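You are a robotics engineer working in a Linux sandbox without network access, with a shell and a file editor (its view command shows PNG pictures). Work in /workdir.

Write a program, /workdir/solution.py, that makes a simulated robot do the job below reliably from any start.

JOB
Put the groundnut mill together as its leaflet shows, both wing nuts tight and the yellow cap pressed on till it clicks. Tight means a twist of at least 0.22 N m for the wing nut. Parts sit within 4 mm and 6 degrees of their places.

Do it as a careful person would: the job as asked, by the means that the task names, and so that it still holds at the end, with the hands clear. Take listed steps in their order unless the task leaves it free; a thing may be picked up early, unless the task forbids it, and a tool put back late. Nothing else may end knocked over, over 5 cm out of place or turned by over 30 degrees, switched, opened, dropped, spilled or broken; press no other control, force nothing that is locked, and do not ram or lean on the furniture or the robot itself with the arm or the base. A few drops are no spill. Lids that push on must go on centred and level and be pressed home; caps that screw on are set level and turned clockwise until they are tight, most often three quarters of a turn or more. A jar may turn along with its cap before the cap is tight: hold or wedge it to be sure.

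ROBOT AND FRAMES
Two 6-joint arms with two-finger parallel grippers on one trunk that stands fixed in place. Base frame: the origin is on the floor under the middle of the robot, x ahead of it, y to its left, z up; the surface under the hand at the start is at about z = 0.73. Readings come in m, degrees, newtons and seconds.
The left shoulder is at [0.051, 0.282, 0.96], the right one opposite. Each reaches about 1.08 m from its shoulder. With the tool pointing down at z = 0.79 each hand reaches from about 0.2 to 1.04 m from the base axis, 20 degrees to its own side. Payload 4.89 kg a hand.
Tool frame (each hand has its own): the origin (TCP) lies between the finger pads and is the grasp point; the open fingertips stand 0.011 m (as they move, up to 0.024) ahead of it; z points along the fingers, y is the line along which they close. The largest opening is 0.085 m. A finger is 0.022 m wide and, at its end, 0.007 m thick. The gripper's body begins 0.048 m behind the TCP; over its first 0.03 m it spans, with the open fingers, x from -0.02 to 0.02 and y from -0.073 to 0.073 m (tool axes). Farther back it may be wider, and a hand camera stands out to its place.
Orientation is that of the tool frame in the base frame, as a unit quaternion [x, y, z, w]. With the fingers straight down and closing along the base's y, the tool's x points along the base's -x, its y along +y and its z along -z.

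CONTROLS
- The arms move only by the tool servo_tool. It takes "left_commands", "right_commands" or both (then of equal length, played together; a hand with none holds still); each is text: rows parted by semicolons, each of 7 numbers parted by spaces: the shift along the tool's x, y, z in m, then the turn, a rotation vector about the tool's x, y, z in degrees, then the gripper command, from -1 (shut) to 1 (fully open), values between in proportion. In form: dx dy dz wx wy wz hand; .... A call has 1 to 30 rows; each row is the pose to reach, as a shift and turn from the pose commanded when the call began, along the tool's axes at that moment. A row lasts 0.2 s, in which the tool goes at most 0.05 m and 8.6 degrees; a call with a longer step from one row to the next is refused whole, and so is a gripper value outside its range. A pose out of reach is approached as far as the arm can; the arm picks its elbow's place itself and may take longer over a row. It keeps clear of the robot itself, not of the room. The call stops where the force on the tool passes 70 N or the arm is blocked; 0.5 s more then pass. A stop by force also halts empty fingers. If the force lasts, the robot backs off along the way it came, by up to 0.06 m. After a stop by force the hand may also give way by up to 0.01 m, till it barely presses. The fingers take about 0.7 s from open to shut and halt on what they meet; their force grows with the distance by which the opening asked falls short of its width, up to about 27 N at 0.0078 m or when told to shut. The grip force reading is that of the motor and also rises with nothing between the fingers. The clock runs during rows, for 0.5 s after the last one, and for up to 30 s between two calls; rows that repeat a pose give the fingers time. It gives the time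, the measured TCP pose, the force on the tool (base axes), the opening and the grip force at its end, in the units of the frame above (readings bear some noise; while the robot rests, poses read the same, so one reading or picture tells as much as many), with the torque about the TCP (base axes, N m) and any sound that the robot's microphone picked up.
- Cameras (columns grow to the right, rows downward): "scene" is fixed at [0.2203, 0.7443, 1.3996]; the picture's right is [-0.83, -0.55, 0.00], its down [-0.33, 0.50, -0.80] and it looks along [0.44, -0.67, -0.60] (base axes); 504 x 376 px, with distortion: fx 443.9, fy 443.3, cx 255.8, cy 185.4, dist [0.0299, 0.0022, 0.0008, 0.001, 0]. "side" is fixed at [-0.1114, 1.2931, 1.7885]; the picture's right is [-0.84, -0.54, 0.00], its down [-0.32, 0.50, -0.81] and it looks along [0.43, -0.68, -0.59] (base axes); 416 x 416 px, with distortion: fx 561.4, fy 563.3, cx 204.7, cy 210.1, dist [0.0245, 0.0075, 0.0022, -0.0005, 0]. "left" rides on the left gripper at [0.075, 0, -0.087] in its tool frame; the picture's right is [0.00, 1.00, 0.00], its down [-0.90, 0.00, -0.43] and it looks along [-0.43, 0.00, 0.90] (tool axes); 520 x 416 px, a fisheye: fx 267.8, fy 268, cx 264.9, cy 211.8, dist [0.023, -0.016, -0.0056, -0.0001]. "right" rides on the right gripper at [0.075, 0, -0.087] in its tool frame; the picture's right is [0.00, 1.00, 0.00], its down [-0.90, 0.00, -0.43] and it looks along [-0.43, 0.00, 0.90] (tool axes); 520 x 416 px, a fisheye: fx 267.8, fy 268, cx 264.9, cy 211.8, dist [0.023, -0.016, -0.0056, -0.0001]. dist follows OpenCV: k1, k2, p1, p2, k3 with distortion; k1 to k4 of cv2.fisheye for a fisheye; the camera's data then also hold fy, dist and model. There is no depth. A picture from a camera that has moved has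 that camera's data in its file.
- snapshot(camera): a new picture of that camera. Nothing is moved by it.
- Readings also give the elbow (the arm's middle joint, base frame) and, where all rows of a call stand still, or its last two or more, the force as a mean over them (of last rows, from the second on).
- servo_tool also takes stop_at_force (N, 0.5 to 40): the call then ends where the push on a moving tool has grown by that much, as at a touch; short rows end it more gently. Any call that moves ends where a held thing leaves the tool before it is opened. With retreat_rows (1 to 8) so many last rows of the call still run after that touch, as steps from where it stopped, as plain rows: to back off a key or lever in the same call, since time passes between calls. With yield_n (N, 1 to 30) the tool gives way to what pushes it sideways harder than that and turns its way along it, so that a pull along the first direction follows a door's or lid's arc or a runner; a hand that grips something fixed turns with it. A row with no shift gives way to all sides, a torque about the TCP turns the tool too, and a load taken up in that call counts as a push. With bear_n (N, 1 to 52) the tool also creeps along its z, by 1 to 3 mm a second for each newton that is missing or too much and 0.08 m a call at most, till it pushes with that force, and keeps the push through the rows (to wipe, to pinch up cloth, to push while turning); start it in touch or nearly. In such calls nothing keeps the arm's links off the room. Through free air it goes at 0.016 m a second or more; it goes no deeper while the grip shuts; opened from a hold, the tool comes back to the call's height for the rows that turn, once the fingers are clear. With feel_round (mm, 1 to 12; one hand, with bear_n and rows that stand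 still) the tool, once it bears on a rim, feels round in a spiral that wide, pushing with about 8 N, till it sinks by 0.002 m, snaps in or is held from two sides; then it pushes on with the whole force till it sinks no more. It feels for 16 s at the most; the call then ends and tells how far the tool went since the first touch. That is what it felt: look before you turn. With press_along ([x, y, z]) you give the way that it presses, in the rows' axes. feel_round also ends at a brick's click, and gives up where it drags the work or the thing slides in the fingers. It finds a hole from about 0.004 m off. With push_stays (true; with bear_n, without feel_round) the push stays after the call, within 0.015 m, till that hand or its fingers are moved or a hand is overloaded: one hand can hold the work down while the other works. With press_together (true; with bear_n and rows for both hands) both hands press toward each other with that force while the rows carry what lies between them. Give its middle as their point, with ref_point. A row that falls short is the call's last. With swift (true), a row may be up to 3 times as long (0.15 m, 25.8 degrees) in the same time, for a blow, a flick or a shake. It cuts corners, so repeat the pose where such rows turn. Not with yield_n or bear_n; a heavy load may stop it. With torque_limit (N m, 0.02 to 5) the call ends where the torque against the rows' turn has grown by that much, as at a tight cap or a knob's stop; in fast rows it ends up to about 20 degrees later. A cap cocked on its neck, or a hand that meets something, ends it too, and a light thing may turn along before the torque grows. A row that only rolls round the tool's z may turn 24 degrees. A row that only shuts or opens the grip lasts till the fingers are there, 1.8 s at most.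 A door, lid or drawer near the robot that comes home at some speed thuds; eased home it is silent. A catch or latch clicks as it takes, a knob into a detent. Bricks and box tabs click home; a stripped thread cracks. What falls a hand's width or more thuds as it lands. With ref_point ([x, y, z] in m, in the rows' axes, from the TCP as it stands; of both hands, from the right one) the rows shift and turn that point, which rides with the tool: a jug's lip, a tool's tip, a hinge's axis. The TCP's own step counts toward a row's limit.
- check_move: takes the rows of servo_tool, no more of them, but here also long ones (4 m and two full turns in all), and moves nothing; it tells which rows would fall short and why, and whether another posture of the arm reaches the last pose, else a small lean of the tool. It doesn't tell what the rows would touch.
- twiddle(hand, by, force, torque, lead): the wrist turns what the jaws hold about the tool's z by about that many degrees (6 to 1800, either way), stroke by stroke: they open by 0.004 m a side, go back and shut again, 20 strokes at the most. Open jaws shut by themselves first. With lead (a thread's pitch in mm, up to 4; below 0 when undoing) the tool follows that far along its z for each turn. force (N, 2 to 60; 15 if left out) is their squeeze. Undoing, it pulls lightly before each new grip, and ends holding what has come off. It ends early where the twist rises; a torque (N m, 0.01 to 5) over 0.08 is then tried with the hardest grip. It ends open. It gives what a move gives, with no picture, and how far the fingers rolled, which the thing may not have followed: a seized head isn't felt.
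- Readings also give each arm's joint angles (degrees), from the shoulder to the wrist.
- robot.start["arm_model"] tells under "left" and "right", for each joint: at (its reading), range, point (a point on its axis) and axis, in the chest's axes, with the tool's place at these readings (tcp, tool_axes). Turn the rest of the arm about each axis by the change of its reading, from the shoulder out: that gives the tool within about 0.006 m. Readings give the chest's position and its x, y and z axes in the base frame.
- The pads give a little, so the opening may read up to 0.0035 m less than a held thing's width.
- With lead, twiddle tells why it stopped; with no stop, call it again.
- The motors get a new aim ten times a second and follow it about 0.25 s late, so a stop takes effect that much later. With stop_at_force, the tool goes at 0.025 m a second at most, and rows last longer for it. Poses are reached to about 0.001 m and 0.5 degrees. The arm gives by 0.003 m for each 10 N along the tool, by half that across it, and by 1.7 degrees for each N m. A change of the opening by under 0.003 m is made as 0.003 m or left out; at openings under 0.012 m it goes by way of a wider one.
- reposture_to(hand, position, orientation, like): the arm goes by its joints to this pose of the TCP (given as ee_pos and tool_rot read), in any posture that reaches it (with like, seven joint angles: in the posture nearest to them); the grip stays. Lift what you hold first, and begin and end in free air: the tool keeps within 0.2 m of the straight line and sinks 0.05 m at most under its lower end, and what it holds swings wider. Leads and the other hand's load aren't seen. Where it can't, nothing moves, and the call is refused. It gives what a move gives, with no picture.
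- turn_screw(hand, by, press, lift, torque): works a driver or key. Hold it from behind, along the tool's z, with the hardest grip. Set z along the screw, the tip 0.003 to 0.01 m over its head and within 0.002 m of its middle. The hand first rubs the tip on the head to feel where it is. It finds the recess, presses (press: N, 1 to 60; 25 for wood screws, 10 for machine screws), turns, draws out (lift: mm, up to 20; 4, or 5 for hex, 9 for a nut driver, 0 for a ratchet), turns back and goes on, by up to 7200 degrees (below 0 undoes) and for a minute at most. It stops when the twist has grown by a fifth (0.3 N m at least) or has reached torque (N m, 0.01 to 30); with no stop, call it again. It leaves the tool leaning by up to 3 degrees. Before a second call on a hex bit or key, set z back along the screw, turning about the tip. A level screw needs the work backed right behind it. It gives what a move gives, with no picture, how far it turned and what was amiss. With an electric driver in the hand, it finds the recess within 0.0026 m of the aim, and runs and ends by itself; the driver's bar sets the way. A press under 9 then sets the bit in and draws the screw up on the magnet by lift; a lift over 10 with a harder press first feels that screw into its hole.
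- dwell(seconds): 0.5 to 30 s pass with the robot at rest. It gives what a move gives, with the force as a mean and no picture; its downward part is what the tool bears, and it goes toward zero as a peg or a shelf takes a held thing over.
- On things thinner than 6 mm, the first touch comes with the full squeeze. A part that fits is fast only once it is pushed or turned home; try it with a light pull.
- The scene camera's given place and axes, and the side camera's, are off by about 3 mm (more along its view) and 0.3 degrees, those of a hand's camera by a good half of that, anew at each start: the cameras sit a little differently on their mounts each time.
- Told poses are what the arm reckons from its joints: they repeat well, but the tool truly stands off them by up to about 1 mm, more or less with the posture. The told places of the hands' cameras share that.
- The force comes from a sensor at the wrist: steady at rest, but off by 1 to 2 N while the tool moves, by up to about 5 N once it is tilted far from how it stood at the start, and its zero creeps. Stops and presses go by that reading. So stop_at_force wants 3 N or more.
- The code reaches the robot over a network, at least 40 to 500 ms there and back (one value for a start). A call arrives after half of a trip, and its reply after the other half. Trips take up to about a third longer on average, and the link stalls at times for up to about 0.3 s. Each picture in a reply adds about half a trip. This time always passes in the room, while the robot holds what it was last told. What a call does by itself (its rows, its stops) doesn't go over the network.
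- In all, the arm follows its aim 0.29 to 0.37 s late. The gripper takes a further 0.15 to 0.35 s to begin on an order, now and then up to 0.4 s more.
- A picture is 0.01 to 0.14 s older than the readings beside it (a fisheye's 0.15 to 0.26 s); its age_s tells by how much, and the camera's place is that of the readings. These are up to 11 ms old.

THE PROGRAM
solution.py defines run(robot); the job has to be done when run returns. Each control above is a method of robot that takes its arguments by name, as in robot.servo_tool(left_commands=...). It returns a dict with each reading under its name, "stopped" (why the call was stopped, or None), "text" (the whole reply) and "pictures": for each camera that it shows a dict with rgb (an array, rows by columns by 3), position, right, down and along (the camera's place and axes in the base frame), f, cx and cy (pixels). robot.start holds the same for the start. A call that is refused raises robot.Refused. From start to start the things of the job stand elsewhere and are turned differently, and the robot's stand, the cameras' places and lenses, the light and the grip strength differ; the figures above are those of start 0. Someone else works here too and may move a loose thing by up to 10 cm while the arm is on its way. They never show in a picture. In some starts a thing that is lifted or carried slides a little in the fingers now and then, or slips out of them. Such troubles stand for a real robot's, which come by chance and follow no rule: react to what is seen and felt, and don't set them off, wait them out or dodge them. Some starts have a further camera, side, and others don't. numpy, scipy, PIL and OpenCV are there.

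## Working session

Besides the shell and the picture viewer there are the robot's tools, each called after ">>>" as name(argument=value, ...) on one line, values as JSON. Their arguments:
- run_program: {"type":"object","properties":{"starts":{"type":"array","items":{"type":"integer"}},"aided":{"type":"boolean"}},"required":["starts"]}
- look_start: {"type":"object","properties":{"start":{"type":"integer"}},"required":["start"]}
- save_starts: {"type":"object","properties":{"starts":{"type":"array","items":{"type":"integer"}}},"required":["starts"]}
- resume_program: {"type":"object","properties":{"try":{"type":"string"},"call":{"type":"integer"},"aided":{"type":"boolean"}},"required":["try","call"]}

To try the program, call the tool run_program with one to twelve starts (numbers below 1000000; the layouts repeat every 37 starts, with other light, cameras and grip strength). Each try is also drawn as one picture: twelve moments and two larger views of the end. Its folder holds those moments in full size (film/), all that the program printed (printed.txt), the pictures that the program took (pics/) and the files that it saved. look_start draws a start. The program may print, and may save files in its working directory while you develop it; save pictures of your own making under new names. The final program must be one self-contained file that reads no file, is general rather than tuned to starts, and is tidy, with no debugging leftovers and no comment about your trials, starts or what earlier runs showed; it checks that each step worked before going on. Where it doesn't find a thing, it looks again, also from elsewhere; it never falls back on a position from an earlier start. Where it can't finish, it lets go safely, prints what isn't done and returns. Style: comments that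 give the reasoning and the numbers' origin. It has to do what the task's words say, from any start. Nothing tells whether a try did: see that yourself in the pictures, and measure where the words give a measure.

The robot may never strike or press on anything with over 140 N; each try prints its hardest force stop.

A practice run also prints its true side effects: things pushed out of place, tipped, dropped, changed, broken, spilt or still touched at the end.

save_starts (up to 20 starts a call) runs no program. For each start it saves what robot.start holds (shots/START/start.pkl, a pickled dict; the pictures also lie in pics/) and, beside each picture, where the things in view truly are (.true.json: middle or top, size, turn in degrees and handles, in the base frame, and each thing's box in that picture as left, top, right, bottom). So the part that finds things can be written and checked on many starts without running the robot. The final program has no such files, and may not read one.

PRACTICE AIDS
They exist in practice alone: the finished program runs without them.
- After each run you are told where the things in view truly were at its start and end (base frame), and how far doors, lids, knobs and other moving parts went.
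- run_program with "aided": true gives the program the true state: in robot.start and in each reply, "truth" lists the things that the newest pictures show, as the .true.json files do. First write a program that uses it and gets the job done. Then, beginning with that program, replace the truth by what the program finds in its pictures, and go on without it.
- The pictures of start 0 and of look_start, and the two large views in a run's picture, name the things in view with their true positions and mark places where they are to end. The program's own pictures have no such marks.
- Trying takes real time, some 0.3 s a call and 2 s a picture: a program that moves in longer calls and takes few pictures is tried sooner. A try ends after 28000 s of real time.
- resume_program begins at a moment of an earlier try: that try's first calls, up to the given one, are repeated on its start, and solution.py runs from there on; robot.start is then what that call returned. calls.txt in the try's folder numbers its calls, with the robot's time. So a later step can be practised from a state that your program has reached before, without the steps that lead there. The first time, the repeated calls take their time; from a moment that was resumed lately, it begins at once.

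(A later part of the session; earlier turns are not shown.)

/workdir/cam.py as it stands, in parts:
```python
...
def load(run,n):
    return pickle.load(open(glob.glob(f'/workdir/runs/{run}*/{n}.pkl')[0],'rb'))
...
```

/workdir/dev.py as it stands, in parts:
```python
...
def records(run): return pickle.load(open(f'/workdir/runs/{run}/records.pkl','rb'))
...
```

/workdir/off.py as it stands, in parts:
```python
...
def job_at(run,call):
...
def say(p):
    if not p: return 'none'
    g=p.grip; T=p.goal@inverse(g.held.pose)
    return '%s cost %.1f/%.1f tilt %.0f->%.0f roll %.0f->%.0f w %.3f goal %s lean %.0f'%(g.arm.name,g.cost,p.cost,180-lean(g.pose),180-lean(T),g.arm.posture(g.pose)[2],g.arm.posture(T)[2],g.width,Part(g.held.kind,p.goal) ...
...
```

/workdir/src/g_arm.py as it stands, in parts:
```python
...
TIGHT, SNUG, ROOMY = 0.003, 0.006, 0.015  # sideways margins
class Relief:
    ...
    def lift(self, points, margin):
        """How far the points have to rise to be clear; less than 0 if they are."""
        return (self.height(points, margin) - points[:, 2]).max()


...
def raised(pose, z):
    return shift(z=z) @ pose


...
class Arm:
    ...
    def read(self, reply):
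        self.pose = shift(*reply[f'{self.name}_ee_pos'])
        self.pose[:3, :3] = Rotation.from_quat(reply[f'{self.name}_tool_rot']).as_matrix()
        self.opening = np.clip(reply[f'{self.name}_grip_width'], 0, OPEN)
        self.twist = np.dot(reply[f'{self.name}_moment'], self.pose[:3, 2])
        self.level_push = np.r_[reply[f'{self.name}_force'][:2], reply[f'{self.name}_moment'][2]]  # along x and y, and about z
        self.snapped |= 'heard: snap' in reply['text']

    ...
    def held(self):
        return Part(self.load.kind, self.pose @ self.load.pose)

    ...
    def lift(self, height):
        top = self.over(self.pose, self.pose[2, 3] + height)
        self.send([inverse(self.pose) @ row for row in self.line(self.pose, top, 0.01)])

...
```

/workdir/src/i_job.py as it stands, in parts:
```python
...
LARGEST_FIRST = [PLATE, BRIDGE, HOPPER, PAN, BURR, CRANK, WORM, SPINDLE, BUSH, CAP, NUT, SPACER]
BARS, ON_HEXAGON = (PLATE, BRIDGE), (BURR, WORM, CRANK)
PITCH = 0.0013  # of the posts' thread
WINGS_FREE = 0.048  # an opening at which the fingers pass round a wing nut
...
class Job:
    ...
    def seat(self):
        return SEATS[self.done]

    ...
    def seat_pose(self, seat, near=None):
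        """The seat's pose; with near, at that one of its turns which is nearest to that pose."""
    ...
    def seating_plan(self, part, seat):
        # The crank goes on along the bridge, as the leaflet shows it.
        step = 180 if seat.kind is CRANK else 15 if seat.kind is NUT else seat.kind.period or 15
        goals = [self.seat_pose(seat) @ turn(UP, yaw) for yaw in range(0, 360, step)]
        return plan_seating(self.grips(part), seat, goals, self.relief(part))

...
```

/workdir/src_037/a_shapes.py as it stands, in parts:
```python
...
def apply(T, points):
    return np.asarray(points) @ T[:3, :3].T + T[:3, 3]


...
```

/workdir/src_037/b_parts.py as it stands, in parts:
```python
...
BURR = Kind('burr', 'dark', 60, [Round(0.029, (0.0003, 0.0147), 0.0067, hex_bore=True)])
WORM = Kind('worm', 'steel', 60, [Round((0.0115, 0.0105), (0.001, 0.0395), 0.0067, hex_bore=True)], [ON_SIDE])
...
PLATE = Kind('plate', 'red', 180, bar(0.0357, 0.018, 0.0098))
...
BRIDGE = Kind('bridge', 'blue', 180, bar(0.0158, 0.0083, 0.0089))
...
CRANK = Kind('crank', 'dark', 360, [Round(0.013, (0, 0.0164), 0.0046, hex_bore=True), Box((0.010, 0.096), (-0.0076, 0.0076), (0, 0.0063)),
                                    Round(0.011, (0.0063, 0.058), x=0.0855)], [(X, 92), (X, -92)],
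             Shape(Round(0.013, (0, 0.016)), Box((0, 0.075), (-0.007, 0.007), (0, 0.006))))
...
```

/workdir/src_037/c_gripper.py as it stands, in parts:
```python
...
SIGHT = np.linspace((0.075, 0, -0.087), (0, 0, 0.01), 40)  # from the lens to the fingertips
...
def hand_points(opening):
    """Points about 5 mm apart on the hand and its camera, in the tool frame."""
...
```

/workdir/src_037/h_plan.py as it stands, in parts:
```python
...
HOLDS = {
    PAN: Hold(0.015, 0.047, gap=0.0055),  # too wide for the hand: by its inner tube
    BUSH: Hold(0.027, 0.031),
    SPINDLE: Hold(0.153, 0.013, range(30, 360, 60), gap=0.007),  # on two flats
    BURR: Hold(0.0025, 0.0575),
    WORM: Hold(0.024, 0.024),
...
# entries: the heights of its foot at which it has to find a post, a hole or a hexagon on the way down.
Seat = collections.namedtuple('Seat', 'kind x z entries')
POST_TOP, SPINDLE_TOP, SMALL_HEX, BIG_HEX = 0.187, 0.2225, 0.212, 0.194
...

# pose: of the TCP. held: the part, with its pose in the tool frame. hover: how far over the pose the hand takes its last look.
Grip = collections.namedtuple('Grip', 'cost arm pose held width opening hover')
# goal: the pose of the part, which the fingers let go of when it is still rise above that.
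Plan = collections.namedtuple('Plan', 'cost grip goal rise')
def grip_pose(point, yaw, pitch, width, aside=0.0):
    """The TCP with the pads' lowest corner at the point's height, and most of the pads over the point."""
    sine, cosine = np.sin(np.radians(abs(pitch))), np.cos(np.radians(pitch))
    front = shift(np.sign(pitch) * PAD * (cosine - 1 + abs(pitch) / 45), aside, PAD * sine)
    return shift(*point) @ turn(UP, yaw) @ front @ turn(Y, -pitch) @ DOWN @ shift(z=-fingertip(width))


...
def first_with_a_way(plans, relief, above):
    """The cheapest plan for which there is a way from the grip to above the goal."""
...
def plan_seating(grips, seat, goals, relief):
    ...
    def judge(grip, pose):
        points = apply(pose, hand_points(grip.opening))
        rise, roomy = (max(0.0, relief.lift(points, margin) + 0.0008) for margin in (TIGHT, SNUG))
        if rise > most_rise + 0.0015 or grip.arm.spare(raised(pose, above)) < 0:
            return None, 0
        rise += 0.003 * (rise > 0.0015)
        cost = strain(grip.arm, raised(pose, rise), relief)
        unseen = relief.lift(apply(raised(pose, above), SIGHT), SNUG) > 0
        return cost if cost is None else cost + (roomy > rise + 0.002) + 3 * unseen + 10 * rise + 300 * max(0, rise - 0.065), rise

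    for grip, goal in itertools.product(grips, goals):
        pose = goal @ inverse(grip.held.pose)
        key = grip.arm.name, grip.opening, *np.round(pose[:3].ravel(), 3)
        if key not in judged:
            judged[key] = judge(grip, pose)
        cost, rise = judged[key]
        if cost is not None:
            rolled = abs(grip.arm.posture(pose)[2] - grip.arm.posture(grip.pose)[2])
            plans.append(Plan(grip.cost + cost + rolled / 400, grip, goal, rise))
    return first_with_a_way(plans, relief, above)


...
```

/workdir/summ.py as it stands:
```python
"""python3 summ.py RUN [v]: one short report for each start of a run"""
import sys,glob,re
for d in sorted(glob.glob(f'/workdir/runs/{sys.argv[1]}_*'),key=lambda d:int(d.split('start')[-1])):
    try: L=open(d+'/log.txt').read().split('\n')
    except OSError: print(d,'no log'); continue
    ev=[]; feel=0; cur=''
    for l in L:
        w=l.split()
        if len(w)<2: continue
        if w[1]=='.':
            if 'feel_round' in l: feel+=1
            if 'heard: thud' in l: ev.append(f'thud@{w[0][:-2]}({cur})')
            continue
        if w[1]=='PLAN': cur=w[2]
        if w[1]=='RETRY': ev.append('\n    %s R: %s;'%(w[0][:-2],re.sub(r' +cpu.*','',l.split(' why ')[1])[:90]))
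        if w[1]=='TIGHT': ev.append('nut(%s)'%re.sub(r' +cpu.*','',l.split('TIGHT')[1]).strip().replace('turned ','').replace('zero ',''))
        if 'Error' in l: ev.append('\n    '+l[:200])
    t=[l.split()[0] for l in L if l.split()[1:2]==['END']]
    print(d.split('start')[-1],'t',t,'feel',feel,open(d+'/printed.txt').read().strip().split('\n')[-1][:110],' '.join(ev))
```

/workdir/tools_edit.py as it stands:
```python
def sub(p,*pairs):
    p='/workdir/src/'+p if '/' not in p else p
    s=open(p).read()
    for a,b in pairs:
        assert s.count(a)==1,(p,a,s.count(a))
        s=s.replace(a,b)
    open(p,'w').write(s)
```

```bash
cd /workdir && cat > t_bar2.py <<'EOF'
import glob,pickle,re,numpy as np,collections,sys
S=collections.defaultdict(list)
for d in sorted(glob.glob('runs/02[0-9]_*')+glob.glob('runs/03[0-5]_*')+glob.glob('runs/04[1-9]_*')+glob.glob('runs/0[5-9]*')):
    try: R=pickle.load(open(d+'/records.pkl','rb'))
    except OSError: continue
    first=False
    for r in R:
        if r['tag']=='plan' and r['part'][0]=='plate': first=True
        if r['tag']=='load' and r['part'][0]=='plate' and r['part'][1][2,3]<0.73+0.19 and first:
            first=False
            try: v=pickle.load(open(d+'/v%03d.pkl'%r['views'][0],'rb'))
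            except OSError: continue
            T=r['part'][1]; y=T[:3,:3].T@v['pose'][:3,1]; sk=np.degrees(np.arctan(y[0]/y[1]))
            x=v['pose'][:3,0]
            t=[t for t in v['truth'] if t['name']=='grinding plate']
            S[int(round(abs(sk)/15)*15),'up' if x[2]>0 else 'down'].append((t[0]['tilt'] if t else round(np.degrees(np.arccos(T[2,2]))),d[5:].replace('start','')))
for k in sorted(S): print(k,[a for a,b in S[k]],[b for a,b in S[k] if a>2])
EOF
python3 t_bar2.py
```

```text
(0, 'up') [0, 0] []
(15, 'down') [1] []
(15, 'up') [1, 1, 0, 2, 2, 1, 0, 0] []
(30, 'down') [0, 1, 1, 0, 1, 6, 5, 7, 5, 7, 0] ['028_9', '033_14', '035_370', '035_370', '035_370']
(30, 'up') [1, 1, 0, 8, 0, 0, 1, 0, 2, 6, 3] ['029_22', '035_372', '035_381']
```

```bash
cd /workdir && cat off.py | head -60; cat src/c_gripper.py
```

```text
"""offline Job from a checkpoint"""
from dev import *
def job_at(run,call):
    S=pickle.load(open(f'/workdir/runs/{run}/states.pkl','rb'))[call]
    arms,parts={n:Arm.__new__(Arm) for n in('left','right')},{}
    def thaw(o):
        if isinstance(o,tuple) and o and isinstance(o[0],str):
            if o[0]=='#kind': return BYNAME[o[1]]
            if o[0]=='#arm': return arms[o[1]]
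            p=parts.setdefault(o[1],Part(BYNAME[o[2]],o[3])); p.studied=o[4]; return p
        return type(o)(thaw(x) for x in o) if isinstance(o,(list,set)) else o
    for d in S['arms']: vars(arms[d['name']]).update({k:thaw(v) for k,v in d.items()})
    job=Job.__new__(Job); vars(job).update({k:thaw(v) for k,v in S['job'].items()}); return job
def staging(job,part,keep=()):
    return plan_staging(job.grips(part,rough=True),part,job.relief(part),job.relief(part,also=[*keep,*job.future_mill()]),job.area)
def say(p):
    if not p: return 'none'
    g=p.grip; T=p.goal@inverse(g.held.pose)
    return '%s cost %.1f/%.1f tilt %.0f->%.0f roll %.0f->%.0f w %.3f goal %s lean %.0f'%(g.arm.name,g.cost,p.cost,180-lean(g.pose),180-lean(T),g.arm.posture(g.pose)[2],g.arm.posture(T)[2],g.width,Part(g.held.kind,p.goal).middle,lean(p.goal))
def top_map(job,name='a',extra=()):
    r=job.relief(); h=r.tops[0][260:800,260:980]; im=cv2.applyColorMap((np.sqrt(np.clip((h-TABLE)/0.25,0,1))*255).astype(np.uint8),cv2.COLORMAP_TURBO)[...,::-1].copy()
    for a,b in job.area.convex_hull: cv2.line(im,*[tuple(int(v) for v in ((job.area.points[k]-r.CORNER)/r.CELL-260)[::-1]) for k in(a,b)],(255,255,255),1)
    for pts in extra:
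        x,y=r.cells(pts); im[np.clip(x-260,0,539),np.clip(y-260,0,719)]=255
    save(name,np.ascontiguousarray(im[::-1,::-1]))


# ---------------------------------------------------------------------------------------- gripper

OPEN = 0.085
PALM = 0.048  # from the TCP back to the gripper's body
PAD = 0.011  # half a finger's width
CAMERA = Box((-0.056, 0.098), (-0.017, 0.017), (-0.116, -0.08))  # with its bracket
SIGHT = np.linspace((0.075, 0, -0.087), (0, 0, 0.01), 40)  # from the lens to the fingertips
DOWN = turn(Y, 180)


def fingertip(opening):
    """How far the tips stand ahead of the TCP: they swing on 57.5 mm links, from 11 mm open to 24 mm shut."""
    return np.sqrt(0.0575 ** 2 - (opening / 2 - 0.0057) ** 2) - 0.0333


class Link:
    """A finger link: a flat bar with round ends between two (y, z) points."""

    def __init__(self, a, b, radius, half_width):
        self.a, self.b, self.radius, self.half_width = np.array(a), np.array(b), radius, half_width
        self.low = np.r_[-half_width, np.minimum(a, b) - radius]
        self.high = np.r_[half_width, np.maximum(a, b) + radius]

    def distance(self, points):
        p, along = points[..., 1:] - self.a, self.b - self.a
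        side = length(p - np.clip(p @ along / (along @ along), 0, 1)[..., None] * along) - self.radius
        end = abs(points[..., 0]) - self.half_width
        return np.hypot(np.maximum(side, 0), np.maximum(end, 0)) + np.minimum(np.maximum(side, end), 0)


def gripper(opening):
    """The hand in the tool frame, without its camera; sizes from the task's text and the hand's own pictures."""
    tip, face = fingertip(opening), opening / 2
    swing = np.arcsin(0.0368 / 0.0575) - np.arcsin((face - 0.0057) / 0.0575)
    knuckle = np.array([face + 0.0078, tip - 0.048])
    back = knuckle + (0.018, -0.0035)
    elbow = np.array([0.0306, -0.0837]) + 0.0318 * np.array([np.cos(swing - 0.13), np.sin(swing - 0.13)])
    solids = [Box((-0.02, 0.02), (-0.03, 0.03), (-0.1, -PALM)), Round(0.038, (-0.15, -0.078))]
    for side in (-1, 1):
        m = np.array([side, 1])
        solids += [Box((-0.011, 0.011), sorted(side * np.array([face, face + 0.007])), (tip - 0.0375, tip)),
                   Link(m * (face + 0.007, tip - 0.012), m * knuckle, 0.005, 0.007),
                   Link(m * knuckle, m * back, 0.006, 0.008),
                   Link(m * (0.0135, -0.0772), m * knuckle, 0.006, 0.02),
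                   Link(m * elbow, m * back, 0.006, 0.014),
                   Link(m * (0.0306, -0.0837), m * elbow, 0.007, 0.014)]
    return Shape(*solids)


@functools.cache
def hand_points(opening):
    """Points about 5 mm apart on the hand and its camera, in the tool frame."""
    points = []
    for solid in (*gripper(opening).solids, CAMERA):
        axes = [np.linspace(a, b, 2 + int((b - a) / 0.005)) for a, b in zip(solid.low, solid.high)]
        block = np.stack(np.meshgrid(*axes), -1).reshape(-1, 3)
        points.append(block[abs(solid.distance(block) + 0.0015) < 0.0025])
    return np.vstack(points)


class FingerEdges:
    """The edges of the wide open fingers that the hand's own camera shows, in the tool frame."""
    ENDS = np.array([[(0.0113, 0.0491, -0.0235), (0.0113, 0.0491, 0.0065)], [(0.0113, 0.0440, -0.0235), (0.0113, 0.0440, 0.0065)],
                     [(0.0108, 0.0440, 0.0079), (0.0108, 0.0490, 0.0079)], [(0.0113, 0.0450, -0.0269), (0.0113, 0.0490, -0.0269)],
                     [(0.0063, 0.0425, 0.0105), (-0.0057, 0.0425, 0.0105)], [(-0.0107, 0.0426, 0.0035), (-0.0107, 0.0426, -0.0175)]])

    def edges(self, eye):
        ends = np.vstack([self.ENDS, self.ENDS * (1, -1, 1)])
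        return np.vstack([np.linspace(a, b, 10) for a, b in ends]), np.repeat(unit(ends[:, 1] - ends[:, 0]), 10, axis=0)

    def hides(self, points, eye):
        return np.zeros(len(points), bool)


FINGER_EDGES = FingerEdges()
```

```bash
cd /workdir && cat > t_k.py <<'EOF'
from off import *
job=job_at('035_start370',274); seat=job.seat; part=[p for p in job.loose if p.kind is PLATE][0]
relief=job.relief(part); goal=job.seat_pose(seat); h=HOLDS[PLATE]; above=seat.entries[0]+0.008-seat.z
for yaw in (0,8,15,22,30):
    row=[]
    for pitch in (0,15,22,30,38,45,-15,-22,-30,-38,-45):
        pose=goal@grip_pose((0,0,h.height),yaw,pitch,h.width); pts=apply(pose,hand_points(0.083))
        row.append('%d:%.0f/%.0f%s'%(pitch,1000*relief.lift(pts,TIGHT),1000*relief.lift(pts,SNUG),'u'*bool(relief.lift(apply(raised(pose,above),SIGHT),SNUG)>0)))
    print(yaw,' '.join(row))
EOF
python3 t_k.py
```

```text
0 0:78/78 15:76/76 22:73/74 30:43/71 38:43/47 45:58/61 -15:74/76 -22:73/74 -30:43/71 -38:43/47 -45:58/61
8 0:78/78 15:74/76 22:73/74 30:43/71 38:43/47 45:58/61 -15:76/76 -22:73/74 -30:43/71 -38:47/50 -45:58/61
15 0:78/78 15:74/76 22:73/74 30:43/71 38:47/50 45:58/61 -15:76/76 -22:73/74 -30:43/71 -38:47/50 -45:58/61
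22 0:78/78 15:74/76 22:73/74 30:43/71 38:50/54 45:61/64 -15:74/76 -22:73/74 -30:43/71 -38:53/54 -45:63/64
30 0:78/78 15:74/76 22:73/74 30:43/71 38:54/60 45:67/68 -15:74/76 -22:73/74 -30:43/71 -38:57/60 -45:67/70
```

```bash
cd /workdir && cat > e1.py <<'EOF'
from tools_edit import sub
sub('h_plan.py',('''            plans.append(Plan(grip.cost + cost + rolled / 400, grip, goal, rise))
    return first_with_a_way(plans, relief, above)
''','''            # A bar that is gripped askew cocks both ways when a post's tip swings it, and then does not find the post.
            askew = grip.held.pose[1, 0] ** 2 * (seat.kind in BARS)
            plans.append(Plan(grip.cost + cost + rolled / 400 + 14 * askew, grip, goal, rise))
    return first_with_a_way(plans, relief, above)
'''),
("Seat = collections.namedtuple","BARS, ON_HEXAGON = (PLATE, BRIDGE), (BURR, WORM, CRANK)\nSeat = collections.namedtuple"))
sub('i_job.py',("BARS, ON_HEXAGON = (PLATE, BRIDGE), (BURR, WORM, CRANK)\n",""))
s=open('src/h_plan.py').read()
l="BARS, ON_HEXAGON = (PLATE, BRIDGE), (BURR, WORM, CRANK)\n"
s=s.replace(l,'').replace("\n# pose: of the TCP.",l+"\n# pose: of the TCP.")
open('src/h_plan.py','w').write(s)
EOF
python3 e1.py; python3 build.py; cat > t_k.py <<'EOF'
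from off import *
import glob
for d in sorted(glob.glob('runs/033_*')+glob.glob('runs/035_*')):
    try: S=pickle.load(open(d+'/states.pkl','rb'))
    except OSError: continue
    c=[k for k,s in S.items() if s['job']['done']==7 and s['step']=='advance']
    if not c: continue
    job=job_at(d[5:],c[0]); job.setbacks=0; part=[p for p in job.loose if p.kind is PLATE]
    if not part: continue
    p=job.seating_plan(part[0],job.seat)
    print(d[5:],say(p), p and 'skew %.0f rise %.3f'%(np.degrees(np.arcsin(p.grip.held.pose[1,0])),p.rise))
EOF
python3 t_k.py
```

```text
2192 lines
033_start14 left cost 2.0/5.5 tilt 30->30 roll 104->107 w 0.071 goal [0.8357 0.0128 0.8138] lean 0 skew -0 rise 0.047
033_start24 left cost 2.8/6.5 tilt 30->30 roll 102->104 w 0.071 goal [0.7423 0.0642 0.8138] lean 0 skew -0 rise 0.065
033_start27 left cost 2.0/5.5 tilt 30->30 roll -72->-68 w 0.071 goal [0.7696 0.1918 0.8138] lean 0 skew -0 rise 0.047
033_start28 left cost 2.8/6.4 tilt 30->30 roll 95->28 w 0.071 goal [0.7454 0.1547 0.8138] lean 0 skew -0 rise 0.047
033_start30 left cost 2.0/5.5 tilt 30->30 roll 93->83 w 0.071 goal [0.7333 0.2302 0.8138] lean 0 skew -0 rise 0.047
033_start31 left cost 2.8/6.3 tilt 30->30 roll 87->92 w 0.071 goal [0.7492 0.153  0.8138] lean 0 skew 0 rise 0.047
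033_start32 left cost 2.8/7.2 tilt 30->30 roll -65->-79 w 0.071 goal [0.7128 0.064  0.8138] lean 0 skew -15 rise 0.047
033_start35 left cost 2.0/5.7 tilt 30->30 roll -72->-51 w 0.071 goal [0.8268 0.1569 0.8138] lean 0 skew -0 rise 0.065
035_start370 left cost 0.8/6.6 tilt 0->0 roll 104->103 w 0.071 goal [0.7561 0.1474 0.8138] lean 0 skew 0 rise 0.082
035_start372 left cost 2.8/6.5 tilt 30->30 roll 83->93 w 0.071 goal [0.6984 0.1702 0.8138] lean 0 skew 0 rise 0.065
035_start375 left cost 2.0/5.5 tilt 30->30 roll 89->91 w 0.071 goal [0.8108 0.1425 0.8138] lean 0 skew -0 rise 0.047
035_start377 left cost 0.8/6.9 tilt 0->0 roll -73->-75 w 0.071 goal [0.8645 0.0751 0.8138] lean 0 skew -0 rise 0.082
035_start378 left cost 2.0/5.5 tilt 30->30 roll 94->93 w 0.071 goal [0.8652 0.1243 0.8138] lean 0 skew 0 rise 0.047
035_start380 right cost 2.0/5.5 tilt 30->30 roll 45->63 w 0.071 goal [0.7108 0.0745 0.8138] lean 0 skew 0 rise 0.047
035_start381 left cost 2.0/5.5 tilt 30->30 roll 81->98 w 0.071 goal [0.8027 0.0795 0.8138] lean 0 skew -0 rise 0.047
```

```bash
cd /workdir && sed -i 's/10 \* rise + 300 \* max(0, rise - 0.065), rise/10 * rise + 600 * max(0, rise - 0.066), rise/' src/h_plan.py && python3 build.py && python3 t_k.py | grep -E "370|377|32 "
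```

```text
2192 lines
033_start32 left cost 2.8/7.2 tilt 30->30 roll -65->-79 w 0.071 goal [0.7128 0.064  0.8138] lean 0 skew -15 rise 0.047
035_start370 left cost 2.8/7.2 tilt 30->30 roll 111->111 w 0.071 goal [0.7561 0.1474 0.8138] lean 0 skew -15 rise 0.047
035_start377 left cost 2.8/7.2 tilt 30->30 roll 117->115 w 0.071 goal [0.8645 0.0751 0.8138] lean 0 skew -15 rise 0.047
```

>>> run_program(starts=[408,410,411,413,416,419,420,422], aided=true)

```text
start 408: the program ran to its end; ended at 1987 s after 818 calls; force stops 0; side effects: none; picture: runs/041_start408/film.png
truly, at the start (base frame, m): mill base middle [0.799, 0.258, 0.823], turned 59.0 degrees; paste pan middle [0.83, 0.467, 0.747], turned 14.0 degrees; spindle bush middle [0.582, 0.365, 0.748], turned -87.0 degrees; mill spindle middle [0.842, 0.043, 0.843], turned -102.0 degrees; grinding burr middle [0.586, 0.49, 0.737], turned -98.0 degrees; feed worm middle [0.549, 0.104, 0.75], turned -135.0 degrees; post spacer middle [0.667, 0.126, 0.762], turned -109.0 degrees; post spacer middle [0.686, 0.235, 0.746], turned 87.0 degrees; post spacer middle [0.674, -0.063, 0.762], turned 21.0 degrees; post spacer middle [0.896, -0.061, 0.762], turned -19.0 degrees; grinding plate middle [0.631, 0.192, 0.736], turned -92.0 degrees; mill hopper middle [0.695, 0.465, 0.76], turned -17.0 degrees; mill bridge middle [0.544, 0.242, 0.736], turned -84.0 degrees; mill crank middle [0.608, -0.003, 0.759], turned -91.0 degrees; wing nut middle [0.722, 0.088, 0.739], turned 100.0 degrees; wing nut middle [0.539, 0.043, 0.739], turned -7.0 degrees
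truly, at the end (base frame, m): mill base middle [0.799, 0.258, 0.823], turned 60.0 degrees; paste pan middle [0.8, 0.258, 0.761], turned -1.0 degrees; spindle bush middle [0.799, 0.258, 0.767], turned -101.0 degrees; mill spindle middle [0.799, 0.258, 0.852], turned -120.0 degrees; grinding burr middle [0.8, 0.258, 0.799], turned -120.0 degrees; feed worm middle [0.799, 0.259, 0.826], turned -120.0 degrees; post spacer middle [0.834, 0.317, 0.776], turned -105.0 degrees; post spacer middle [0.765, 0.2, 0.776], turned -2.0 degrees; post spacer middle [0.765, 0.2, 0.853], turned 20.0 degrees; post spacer middle [0.834, 0.317, 0.853], turned 40.0 degrees; grinding plate middle [0.8, 0.258, 0.814], turned -120.0 degrees; mill hopper middle [0.8, 0.258, 0.841], turned -30.0 degrees; mill bridge middle [0.799, 0.258, 0.891], turned -121.0 degrees; mill crank middle [0.778, 0.22, 0.952], turned -120.0 degrees; wing nut middle [0.834, 0.317, 0.906], turned 90.0 degrees; wing nut middle [0.765, 0.2, 0.906], turned -18.0 degrees
Trying again: the base is not where it was.
Trying again: the base is not where it was.
The mill is together.

start 410: the program ran to its end; ended at 1394 s after 632 calls; force stops 0; side effects: none; picture: runs/041_start410/film.png
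truly, at the start (base frame, m): mill base middle [0.768, 0.185, 0.823], turned -93.0 degrees; paste pan middle [0.842, 0.38, 0.747], turned -62.0 degrees; spindle bush middle [0.891, 0.146, 0.748], turned -41.0 degrees; mill spindle middle [0.804, -0.037, 0.843], turned -88.0 degrees; grinding burr middle [0.552, 0.414, 0.737], turned -126.0 degrees; feed worm middle [0.53, -0.002, 0.75], turned 28.0 degrees; post spacer middle [0.619, 0.247, 0.762], turned 33.0 degrees; post spacer middle [0.653, 0.194, 0.762], turned -8.0 degrees; post spacer middle [0.911, 0.027, 0.762], turned 127.0 degrees; post spacer middle [0.844, -0.035, 0.774], turned -111.0 degrees; grinding plate middle [0.62, 0.245, 0.736], turned -89.0 degrees; mill hopper middle [0.666, 0.434, 0.76], turned 170.0 degrees; mill bridge middle [0.55, 0.175, 0.736], turned -90.0 degrees; mill crank middle [0.635, 0.041, 0.759], turned 174.0 degrees; wing nut middle [0.607, 0.094, 0.739], turned -17.0 degrees; wing nut middle [0.688, -0.082, 0.739], turned -32.0 degrees
truly, at the end (base frame, m): mill base middle [0.768, 0.185, 0.823], turned -93.0 degrees; paste pan middle [0.768, 0.185, 0.761], turned -80.0 degrees; spindle bush middle [0.768, 0.185, 0.767], turned -29.0 degrees; mill spindle middle [0.768, 0.184, 0.852], turned -93.0 degrees; grinding burr middle [0.768, 0.185, 0.799], turned -151.0 degrees; feed worm middle [0.768, 0.185, 0.826], turned 27.0 degrees; post spacer middle [0.764, 0.117, 0.776], turned 15.0 degrees; post spacer middle [0.772, 0.253, 0.776], turned 6.0 degrees; post spacer middle [0.772, 0.253, 0.853], turned 138.0 degrees; post spacer middle [0.764, 0.117, 0.853], turned -99.0 degrees; grinding plate middle [0.768, 0.185, 0.814], turned -93.0 degrees; mill hopper middle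 [0.768, 0.185, 0.841], turned 151.0 degrees; mill bridge middle [0.768, 0.185, 0.891], turned -94.0 degrees; mill crank middle [0.765, 0.141, 0.952], turned -93.0 degrees; wing nut middle [0.764, 0.117, 0.906], turned -45.0 degrees; wing nut middle [0.772, 0.253, 0.906], turned -34.0 degrees
Trying again: the bush is not where it was.
The mill is together.

start 411: the program ran to its end; ended at 1793 s after 686 calls; force stops 0; side effects: none; picture: runs/041_start411/film.png
truly, at the start (base frame, m): mill base middle [0.798, 0.169, 0.823], turned -93.0 degrees; paste pan middle [0.919, 0.357, 0.747], turned 175.0 degrees; spindle bush middle [0.828, 0.4, 0.748], turned -90.0 degrees; mill spindle middle [0.804, -0.047, 0.843], turned -93.0 degrees; grinding burr middle [0.587, 0.444, 0.737], turned -144.0 degrees; feed worm middle [0.936, 0.131, 0.75], turned 74.0 degrees; post spacer middle [0.63, 0.187, 0.762], turned 7.0 degrees; post spacer middle [0.66, 0.123, 0.762], turned -27.0 degrees; post spacer middle [0.873, 0.05, 0.762], turned 17.0 degrees; post spacer middle [0.909, 0.055, 0.762], turned 57.0 degrees; grinding plate middle [0.685, 0.175, 0.736], turned -90.0 degrees; mill hopper middle [0.72, 0.347, 0.76], turned -120.0 degrees; mill bridge middle [0.6, 0.175, 0.736], turned -90.0 degrees; mill crank middle [0.666, -0.025, 0.759], turned 78.0 degrees; wing nut middle [0.912, -0.049, 0.739], turned 148.0 degrees; wing nut middle [0.557, -0.024, 0.739], turned 120.0 degrees
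truly, at the end (base frame, m): mill base middle [0.798, 0.169, 0.823], turned -92.0 degrees; paste pan middle [0.798, 0.169, 0.761], turned 158.0 degrees; spindle bush middle [0.797, 0.169, 0.767], turned -104.0 degrees; mill spindle middle [0.797, 0.17, 0.852], turned -94.0 degrees; grinding burr middle [0.798, 0.169, 0.799], turned -154.0 degrees; feed worm middle [0.798, 0.17, 0.826], turned 85.0 degrees; post spacer middle [0.801, 0.237, 0.776], turned 36.0 degrees; post spacer middle [0.795, 0.101, 0.776], turned -31.0 degrees; post spacer middle [0.795, 0.101, 0.853], turned 14.0 degrees; post spacer middle [0.801, 0.237, 0.853], turned 69.0 degrees; grinding plate middle [0.798, 0.169, 0.814], turned -93.0 degrees; mill hopper middle [0.798, 0.17, 0.841], turned -121.0 degrees; mill bridge middle [0.797, 0.169, 0.891], turned -93.0 degrees; mill crank middle [0.8, 0.213, 0.952], turned 86.0 degrees; wing nut middle [0.801, 0.237, 0.906], turned -167.0 degrees; wing nut middle [0.795, 0.101, 0.906], turned 102.0 degrees
Trying again: the hopper has shifted in the fingers.
The mill is together.

start 413: the program ran to its end; ended at 1525 s after 591 calls; force stops 0; side effects: none; picture: runs/041_start413/film.png
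truly, at the start (base frame, m): mill base middle [0.855, 0.003, 0.823], turned -95.0 degrees; paste pan middle [0.875, 0.27, 0.747], turned 75.0 degrees; spindle bush middle [0.623, 0.298, 0.748], turned -92.0 degrees; mill spindle middle [0.85, -0.18, 0.843], turned -90.0 degrees; grinding burr middle [0.628, 0.197, 0.737], turned 2.0 degrees; feed worm middle [0.567, 0.302, 0.75], turned 148.0 degrees; post spacer middle [0.581, 0.125, 0.762], turned -58.0 degrees; post spacer middle [0.658, -0.005, 0.774], turned -150.0 degrees; post spacer middle [0.936, -0.23, 0.762], turned 169.0 degrees; post spacer middle [0.762, -0.09, 0.762], turned -132.0 degrees; grinding plate middle [0.681, -0.023, 0.736], turned -83.0 degrees; mill hopper middle [0.735, 0.267, 0.76], turned 83.0 degrees; mill bridge middle [0.6, 0.025, 0.736], turned -90.0 degrees; mill crank middle [0.653, -0.198, 0.759], turned -179.0 degrees; wing nut middle [0.962, 0.133, 0.739], turned 7.0 degrees; wing nut middle [0.599, -0.116, 0.739], turned 59.0 degrees
truly, at the end (base frame, m): mill base middle [0.855, 0.003, 0.823], turned -95.0 degrees; paste pan middle [0.856, 0.004, 0.761], turned 56.0 degrees; spindle bush middle [0.855, 0.004, 0.767], turned -110.0 degrees; mill spindle middle [0.855, 0.003, 0.852], turned -95.0 degrees; grinding burr middle [0.856, 0.004, 0.799], turned 81.0 degrees; feed worm middle [0.855, 0.004, 0.826], turned 145.0 degrees; post spacer middle [0.861, 0.071, 0.776], turned -88.0 degrees; post spacer middle [0.85, -0.064, 0.776], turned -158.0 degrees; post spacer middle [0.861, 0.071, 0.853], turned -155.0 degrees; post spacer middle [0.849, -0.065, 0.853], turned -137.0 degrees; grinding plate middle [0.855, 0.004, 0.814], turned -95.0 degrees; mill hopper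 middle [0.856, 0.004, 0.841], turned 64.0 degrees; mill bridge middle [0.856, 0.004, 0.891], turned -95.0 degrees; mill crank middle [0.851, -0.04, 0.952], turned -95.0 degrees; wing nut middle [0.861, 0.071, 0.906], turned -40.0 degrees; wing nut middle [0.85, -0.064, 0.906], turned 27.0 degrees
The mill is together.

start 416: the program ran to its end; ended at 1486 s after 675 calls; force stops 0; side effects: none; picture: runs/041_start416/film.png
truly, at the start (base frame, m): mill base middle [0.81, 0.109, 0.823], turned -98.0 degrees; paste pan middle [0.856, 0.317, 0.747], turned -92.0 degrees; spindle bush middle [0.585, 0.167, 0.748], turned 83.0 degrees; mill spindle middle [0.825, -0.146, 0.843], turned -86.0 degrees; grinding burr middle [0.56, 0.349, 0.737], turned -53.0 degrees; feed worm middle [0.52, 0.221, 0.75], turned 36.0 degrees; post spacer middle [0.71, -0.051, 0.762], turned 121.0 degrees; post spacer middle [0.895, -0.118, 0.762], turned -33.0 degrees; post spacer middle [0.671, -0.097, 0.762], turned 59.0 degrees; post spacer middle [0.723, -0.145, 0.762], turned 14.0 degrees; grinding plate middle [0.662, 0.151, 0.736], turned -86.0 degrees; mill hopper middle [0.742, 0.309, 0.76], turned -179.0 degrees; mill bridge middle [0.524, 0.061, 0.736], turned -91.0 degrees; mill crank middle [0.591, -0.029, 0.759], turned -68.0 degrees; wing nut middle [0.578, -0.156, 0.739], turned 157.0 degrees; wing nut middle [0.839, -0.02, 0.739], turned 166.0 degrees
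truly, at the end (base frame, m): mill base middle [0.809, 0.109, 0.823], turned -98.0 degrees; paste pan middle [0.81, 0.109, 0.761], turned -100.0 degrees; spindle bush middle [0.809, 0.11, 0.767], turned 76.0 degrees; mill spindle middle [0.809, 0.109, 0.852], turned -40.0 degrees; grinding burr middle [0.81, 0.11, 0.799], turned -102.0 degrees; feed worm middle [0.81, 0.109, 0.826], turned 20.0 degrees; post spacer middle [0.8, 0.042, 0.853], turned 128.0 degrees; post spacer middle [0.819, 0.177, 0.853], turned -21.0 degrees; post spacer middle [0.819, 0.177, 0.776], turned 88.0 degrees; post spacer middle [0.8, 0.042, 0.776], turned 26.0 degrees; grinding plate middle [0.81, 0.11, 0.814], turned -98.0 degrees; mill hopper middle [0.81, 0.11, 0.841], turned 171.0 degrees; mill bridge middle [0.81, 0.11, 0.891], turned -98.0 degrees; mill crank middle [0.802, 0.067, 0.952], turned -100.0 degrees; wing nut middle [0.8, 0.042, 0.906], turned 143.0 degrees; wing nut middle [0.819, 0.177, 0.906], turned 156.0 degrees
Trying again: the left arm fell short.
Trying again: the left arm fell short.
The mill is together.

start 419: the program ran to its end; ended at 1270 s after 575 calls; force stops 0; side effects: none; picture: runs/041_start419/film.png
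truly, at the start (base frame, m): mill base middle [0.729, 0.144, 0.823], turned -80.0 degrees; paste pan middle [0.818, 0.369, 0.747], turned 162.0 degrees; spindle bush middle [0.67, 0.427, 0.748], turned 109.0 degrees; mill spindle middle [0.727, -0.036, 0.843], turned -85.0 degrees; grinding burr middle [0.513, 0.349, 0.737], turned -115.0 degrees; feed worm middle [0.507, -0.031, 0.75], turned 22.0 degrees; post spacer middle [0.487, 0.158, 0.774], turned -128.0 degrees; post spacer middle [0.846, -0.06, 0.762], turned 93.0 degrees; post spacer middle [0.504, -0.149, 0.762], turned 37.0 degrees; post spacer middle [0.862, 0.195, 0.762], turned -110.0 degrees; grinding plate middle [0.584, 0.062, 0.736], turned -88.0 degrees; mill hopper middle [0.665, 0.311, 0.76], turned -169.0 degrees; mill bridge middle [0.494, 0.159, 0.736], turned -98.0 degrees; mill crank middle [0.669, -0.152, 0.759], turned 166.0 degrees; wing nut middle [0.508, -0.089, 0.739], turned 10.0 degrees; wing nut middle [0.856, -0.011, 0.739], turned 114.0 degrees
truly, at the end (base frame, m): mill base middle [0.732, 0.148, 0.823], turned -76.0 degrees; paste pan middle [0.732, 0.148, 0.761], turned 146.0 degrees; spindle bush middle [0.732, 0.148, 0.767], turned 117.0 degrees; mill spindle middle [0.732, 0.149, 0.852], turned -135.0 degrees; grinding burr middle [0.732, 0.149, 0.799], turned -134.0 degrees; feed worm middle [0.732, 0.149, 0.826], turned 41.0 degrees; post spacer middle [0.749, 0.082, 0.776], turned -143.0 degrees; post spacer middle [0.715, 0.214, 0.776], turned 112.0 degrees; post spacer middle [0.748, 0.082, 0.853], turned 66.0 degrees; post spacer middle [0.716, 0.214, 0.853], turned -112.0 degrees; grinding plate middle [0.732, 0.148, 0.814], turned -76.0 degrees; mill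 hopper middle [0.732, 0.148, 0.841], turned 174.0 degrees; mill bridge middle [0.732, 0.149, 0.891], turned -76.0 degrees; mill crank middle [0.721, 0.192, 0.952], turned 105.0 degrees; wing nut middle [0.748, 0.082, 0.906], turned 1.0 degrees; wing nut middle [0.716, 0.214, 0.906], turned 107.0 degrees
The mill is together.

start 420: the program ran to its end; ended at 1502 s after 572 calls; force stops 0; side effects: none; picture: runs/041_start420/film.png
truly, at the start (base frame, m): mill base middle [0.835, 0.137, 0.823], turned 9.0 degrees; paste pan middle [0.815, 0.291, 0.747], turned -83.0 degrees; spindle bush middle [0.637, 0.026, 0.748], turned -110.0 degrees; mill spindle middle [0.755, -0.015, 0.843], turned -91.0 degrees; grinding burr middle [0.553, 0.353, 0.737], turned 9.0 degrees; feed worm middle [0.823, 0.389, 0.75], turned -57.0 degrees; post spacer middle [0.717, -0.105, 0.762], turned 118.0 degrees; post spacer middle [0.714, -0.169, 0.762], turned 147.0 degrees; post spacer middle [0.773, -0.089, 0.762], turned 38.0 degrees; post spacer middle [0.915, -0.124, 0.762], turned 127.0 degrees; grinding plate middle [0.628, 0.157, 0.736], turned -86.0 degrees; mill hopper middle [0.671, 0.361, 0.76], turned -67.0 degrees; mill bridge middle [0.55, 0.125, 0.736], turned -90.0 degrees; mill crank middle [0.536, -0.109, 0.759], turned 47.0 degrees; wing nut middle [0.854, 0.03, 0.739], turned -173.0 degrees; wing nut middle [0.642, -0.043, 0.739], turned 106.0 degrees
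truly, at the end (base frame, m): mill base middle [0.835, 0.138, 0.823], turned 10.0 degrees; paste pan middle [0.835, 0.137, 0.761], turned -89.0 degrees; spindle bush middle [0.835, 0.137, 0.767], turned -100.0 degrees; mill spindle middle [0.835, 0.137, 0.852], turned -109.0 degrees; grinding burr middle [0.835, 0.137, 0.799], turned 10.0 degrees; feed worm middle [0.835, 0.137, 0.826], turned -50.0 degrees; post spacer middle [0.768, 0.126, 0.776], turned 139.0 degrees; post spacer middle [0.902, 0.149, 0.776], turned 170.0 degrees; post spacer middle [0.768, 0.126, 0.853], turned 47.0 degrees; post spacer middle [0.902, 0.149, 0.853], turned 155.0 degrees; grinding plate middle [0.835, 0.137, 0.814], turned -170.0 degrees; mill hopper middle [0.835, 0.137, 0.841], turned -84.0 degrees; mill bridge middle [0.836, 0.137, 0.891], turned -170.0 degrees; mill crank middle [0.878, 0.145, 0.952], turned 10.0 degrees; wing nut middle [0.902, 0.149, 0.906], turned -169.0 degrees; wing nut middle [0.768, 0.126, 0.906], turned 83.0 degrees
The mill is together.

start 422: the program ran to its end; ended at 1393 s after 593 calls; force stops 0; side effects: none; picture: runs/041_start422/film.png
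truly, at the start (base frame, m): mill base middle [0.765, 0.125, 0.823], turned -90.0 degrees; paste pan middle [0.807, 0.292, 0.747], turned 2.0 degrees; spindle bush middle [0.566, 0.35, 0.748], turned 30.0 degrees; mill spindle middle [0.806, -0.087, 0.843], turned -90.0 degrees; grinding burr middle [0.517, 0.429, 0.737], turned -72.0 degrees; feed worm middle [0.502, 0.242, 0.75], turned -63.0 degrees; post spacer middle [0.711, 0.007, 0.739], turned -120.0 degrees; post spacer middle [0.543, 0.062, 0.762], turned 86.0 degrees; post spacer middle [0.622, 0.112, 0.774], turned 120.0 degrees; post spacer middle [0.713, -0.067, 0.762], turned 111.0 degrees; grinding plate middle [0.647, 0.124, 0.736], turned -87.0 degrees; mill hopper middle [0.659, 0.291, 0.76], turned -82.0 degrees; mill bridge middle [0.528, 0.115, 0.736], turned -95.0 degrees; mill crank middle [0.499, -0.048, 0.759], turned -97.0 degrees; wing nut middle [0.899, 0.07, 0.739], turned 82.0 degrees; wing nut middle [0.673, -0.005, 0.739], turned 145.0 degrees
truly, at the end (base frame, m): mill base middle [0.765, 0.125, 0.823], turned -90.0 degrees; paste pan middle [0.765, 0.124, 0.761], turned -13.0 degrees; spindle bush middle [0.765, 0.125, 0.767], turned 17.0 degrees; mill spindle middle [0.765, 0.125, 0.852], turned -90.0 degrees; grinding burr middle [0.765, 0.125, 0.799], turned -90.0 degrees; feed worm middle [0.765, 0.124, 0.826], turned -90.0 degrees; post spacer middle [0.765, 0.193, 0.853], turned -20.0 degrees; post spacer middle [0.765, 0.193, 0.776], turned 98.0 degrees; post spacer middle [0.765, 0.057, 0.776], turned 120.0 degrees; post spacer middle [0.765, 0.057, 0.853], turned 126.0 degrees; grinding plate middle [0.765, 0.125, 0.814], turned -90.0 degrees; mill hopper middle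 [0.765, 0.125, 0.841], turned -95.0 degrees; mill bridge middle [0.765, 0.125, 0.891], turned -90.0 degrees; mill crank middle [0.765, 0.082, 0.952], turned -90.0 degrees; wing nut middle [0.765, 0.193, 0.906], turned 58.0 degrees; wing nut middle [0.765, 0.057, 0.906], turned 121.0 degrees
The mill is together.
```

```bash
cd /workdir; python3 summ.py 041; grep -h END runs/041_*/log.txt | tr '\n' ' '; grep -c NUDGE runs/041_*/log.txt | tr '\n' ' '
```

```text
408 t ['1987.1'] feel 13 The mill is together. 
    592 R: the base is not where it was; nut(2171.4995 -0.3902) nut(2166.2683 -0.348) 
    1771 R: the base is not where it was;
410 t ['1394.3'] feel 1 The mill is together. 
    132 R: the bush is not where it was; nut(2169.0677 -0.3898) nut(2160.7349 -0.3902)
411 t ['1792.6'] feel 2 The mill is together. 
    671 R: the hopper has shifted in the fingers; nut(2159.2859 -0.3888) nut(2166.01 -0.3502)
413 t ['1524.8'] feel 1 The mill is together. nut(2163.7372 -0.3984) nut(2166.2598 -0.3998)
416 t ['1486.0'] feel 4 The mill is together. nut(2165.3261 -0.3604) 
    969 R: the left arm fell short; 
    971 R: the left arm fell short; nut(2163.8888 -0.3806)
419 t ['1270.3'] feel 3 The mill is together. nut(2162.6733 -0.3597) nut(2164.7806 -0.3405)
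420 t ['1501.5'] feel 4 The mill is together. nut(2167.2693 -0.3502) nut(2160.313 -0.369)
422 t ['1392.9'] feel 3 The mill is together. nut(2161.3203 -0.3707) nut(2164.8109 -0.428)
1987.1 END 336 MB 1394.3 END 332 MB 1792.6 END 333 MB 1524.8 END 261 MB 1486.0 END 335 MB 1270.3 END 265 MB 1501.5 END 262 MB 1392.9 END 264 MB runs/041_start408/log.txt:5 runs/041_start410/log.txt:0 runs/041_start411/log.txt:0 runs/041_start413/log.txt:0 runs/041_start416/log.txt:1 runs/041_start419/log.txt:0 runs/041_start420/log.txt:0 runs/041_start422/log.txt:0 
```

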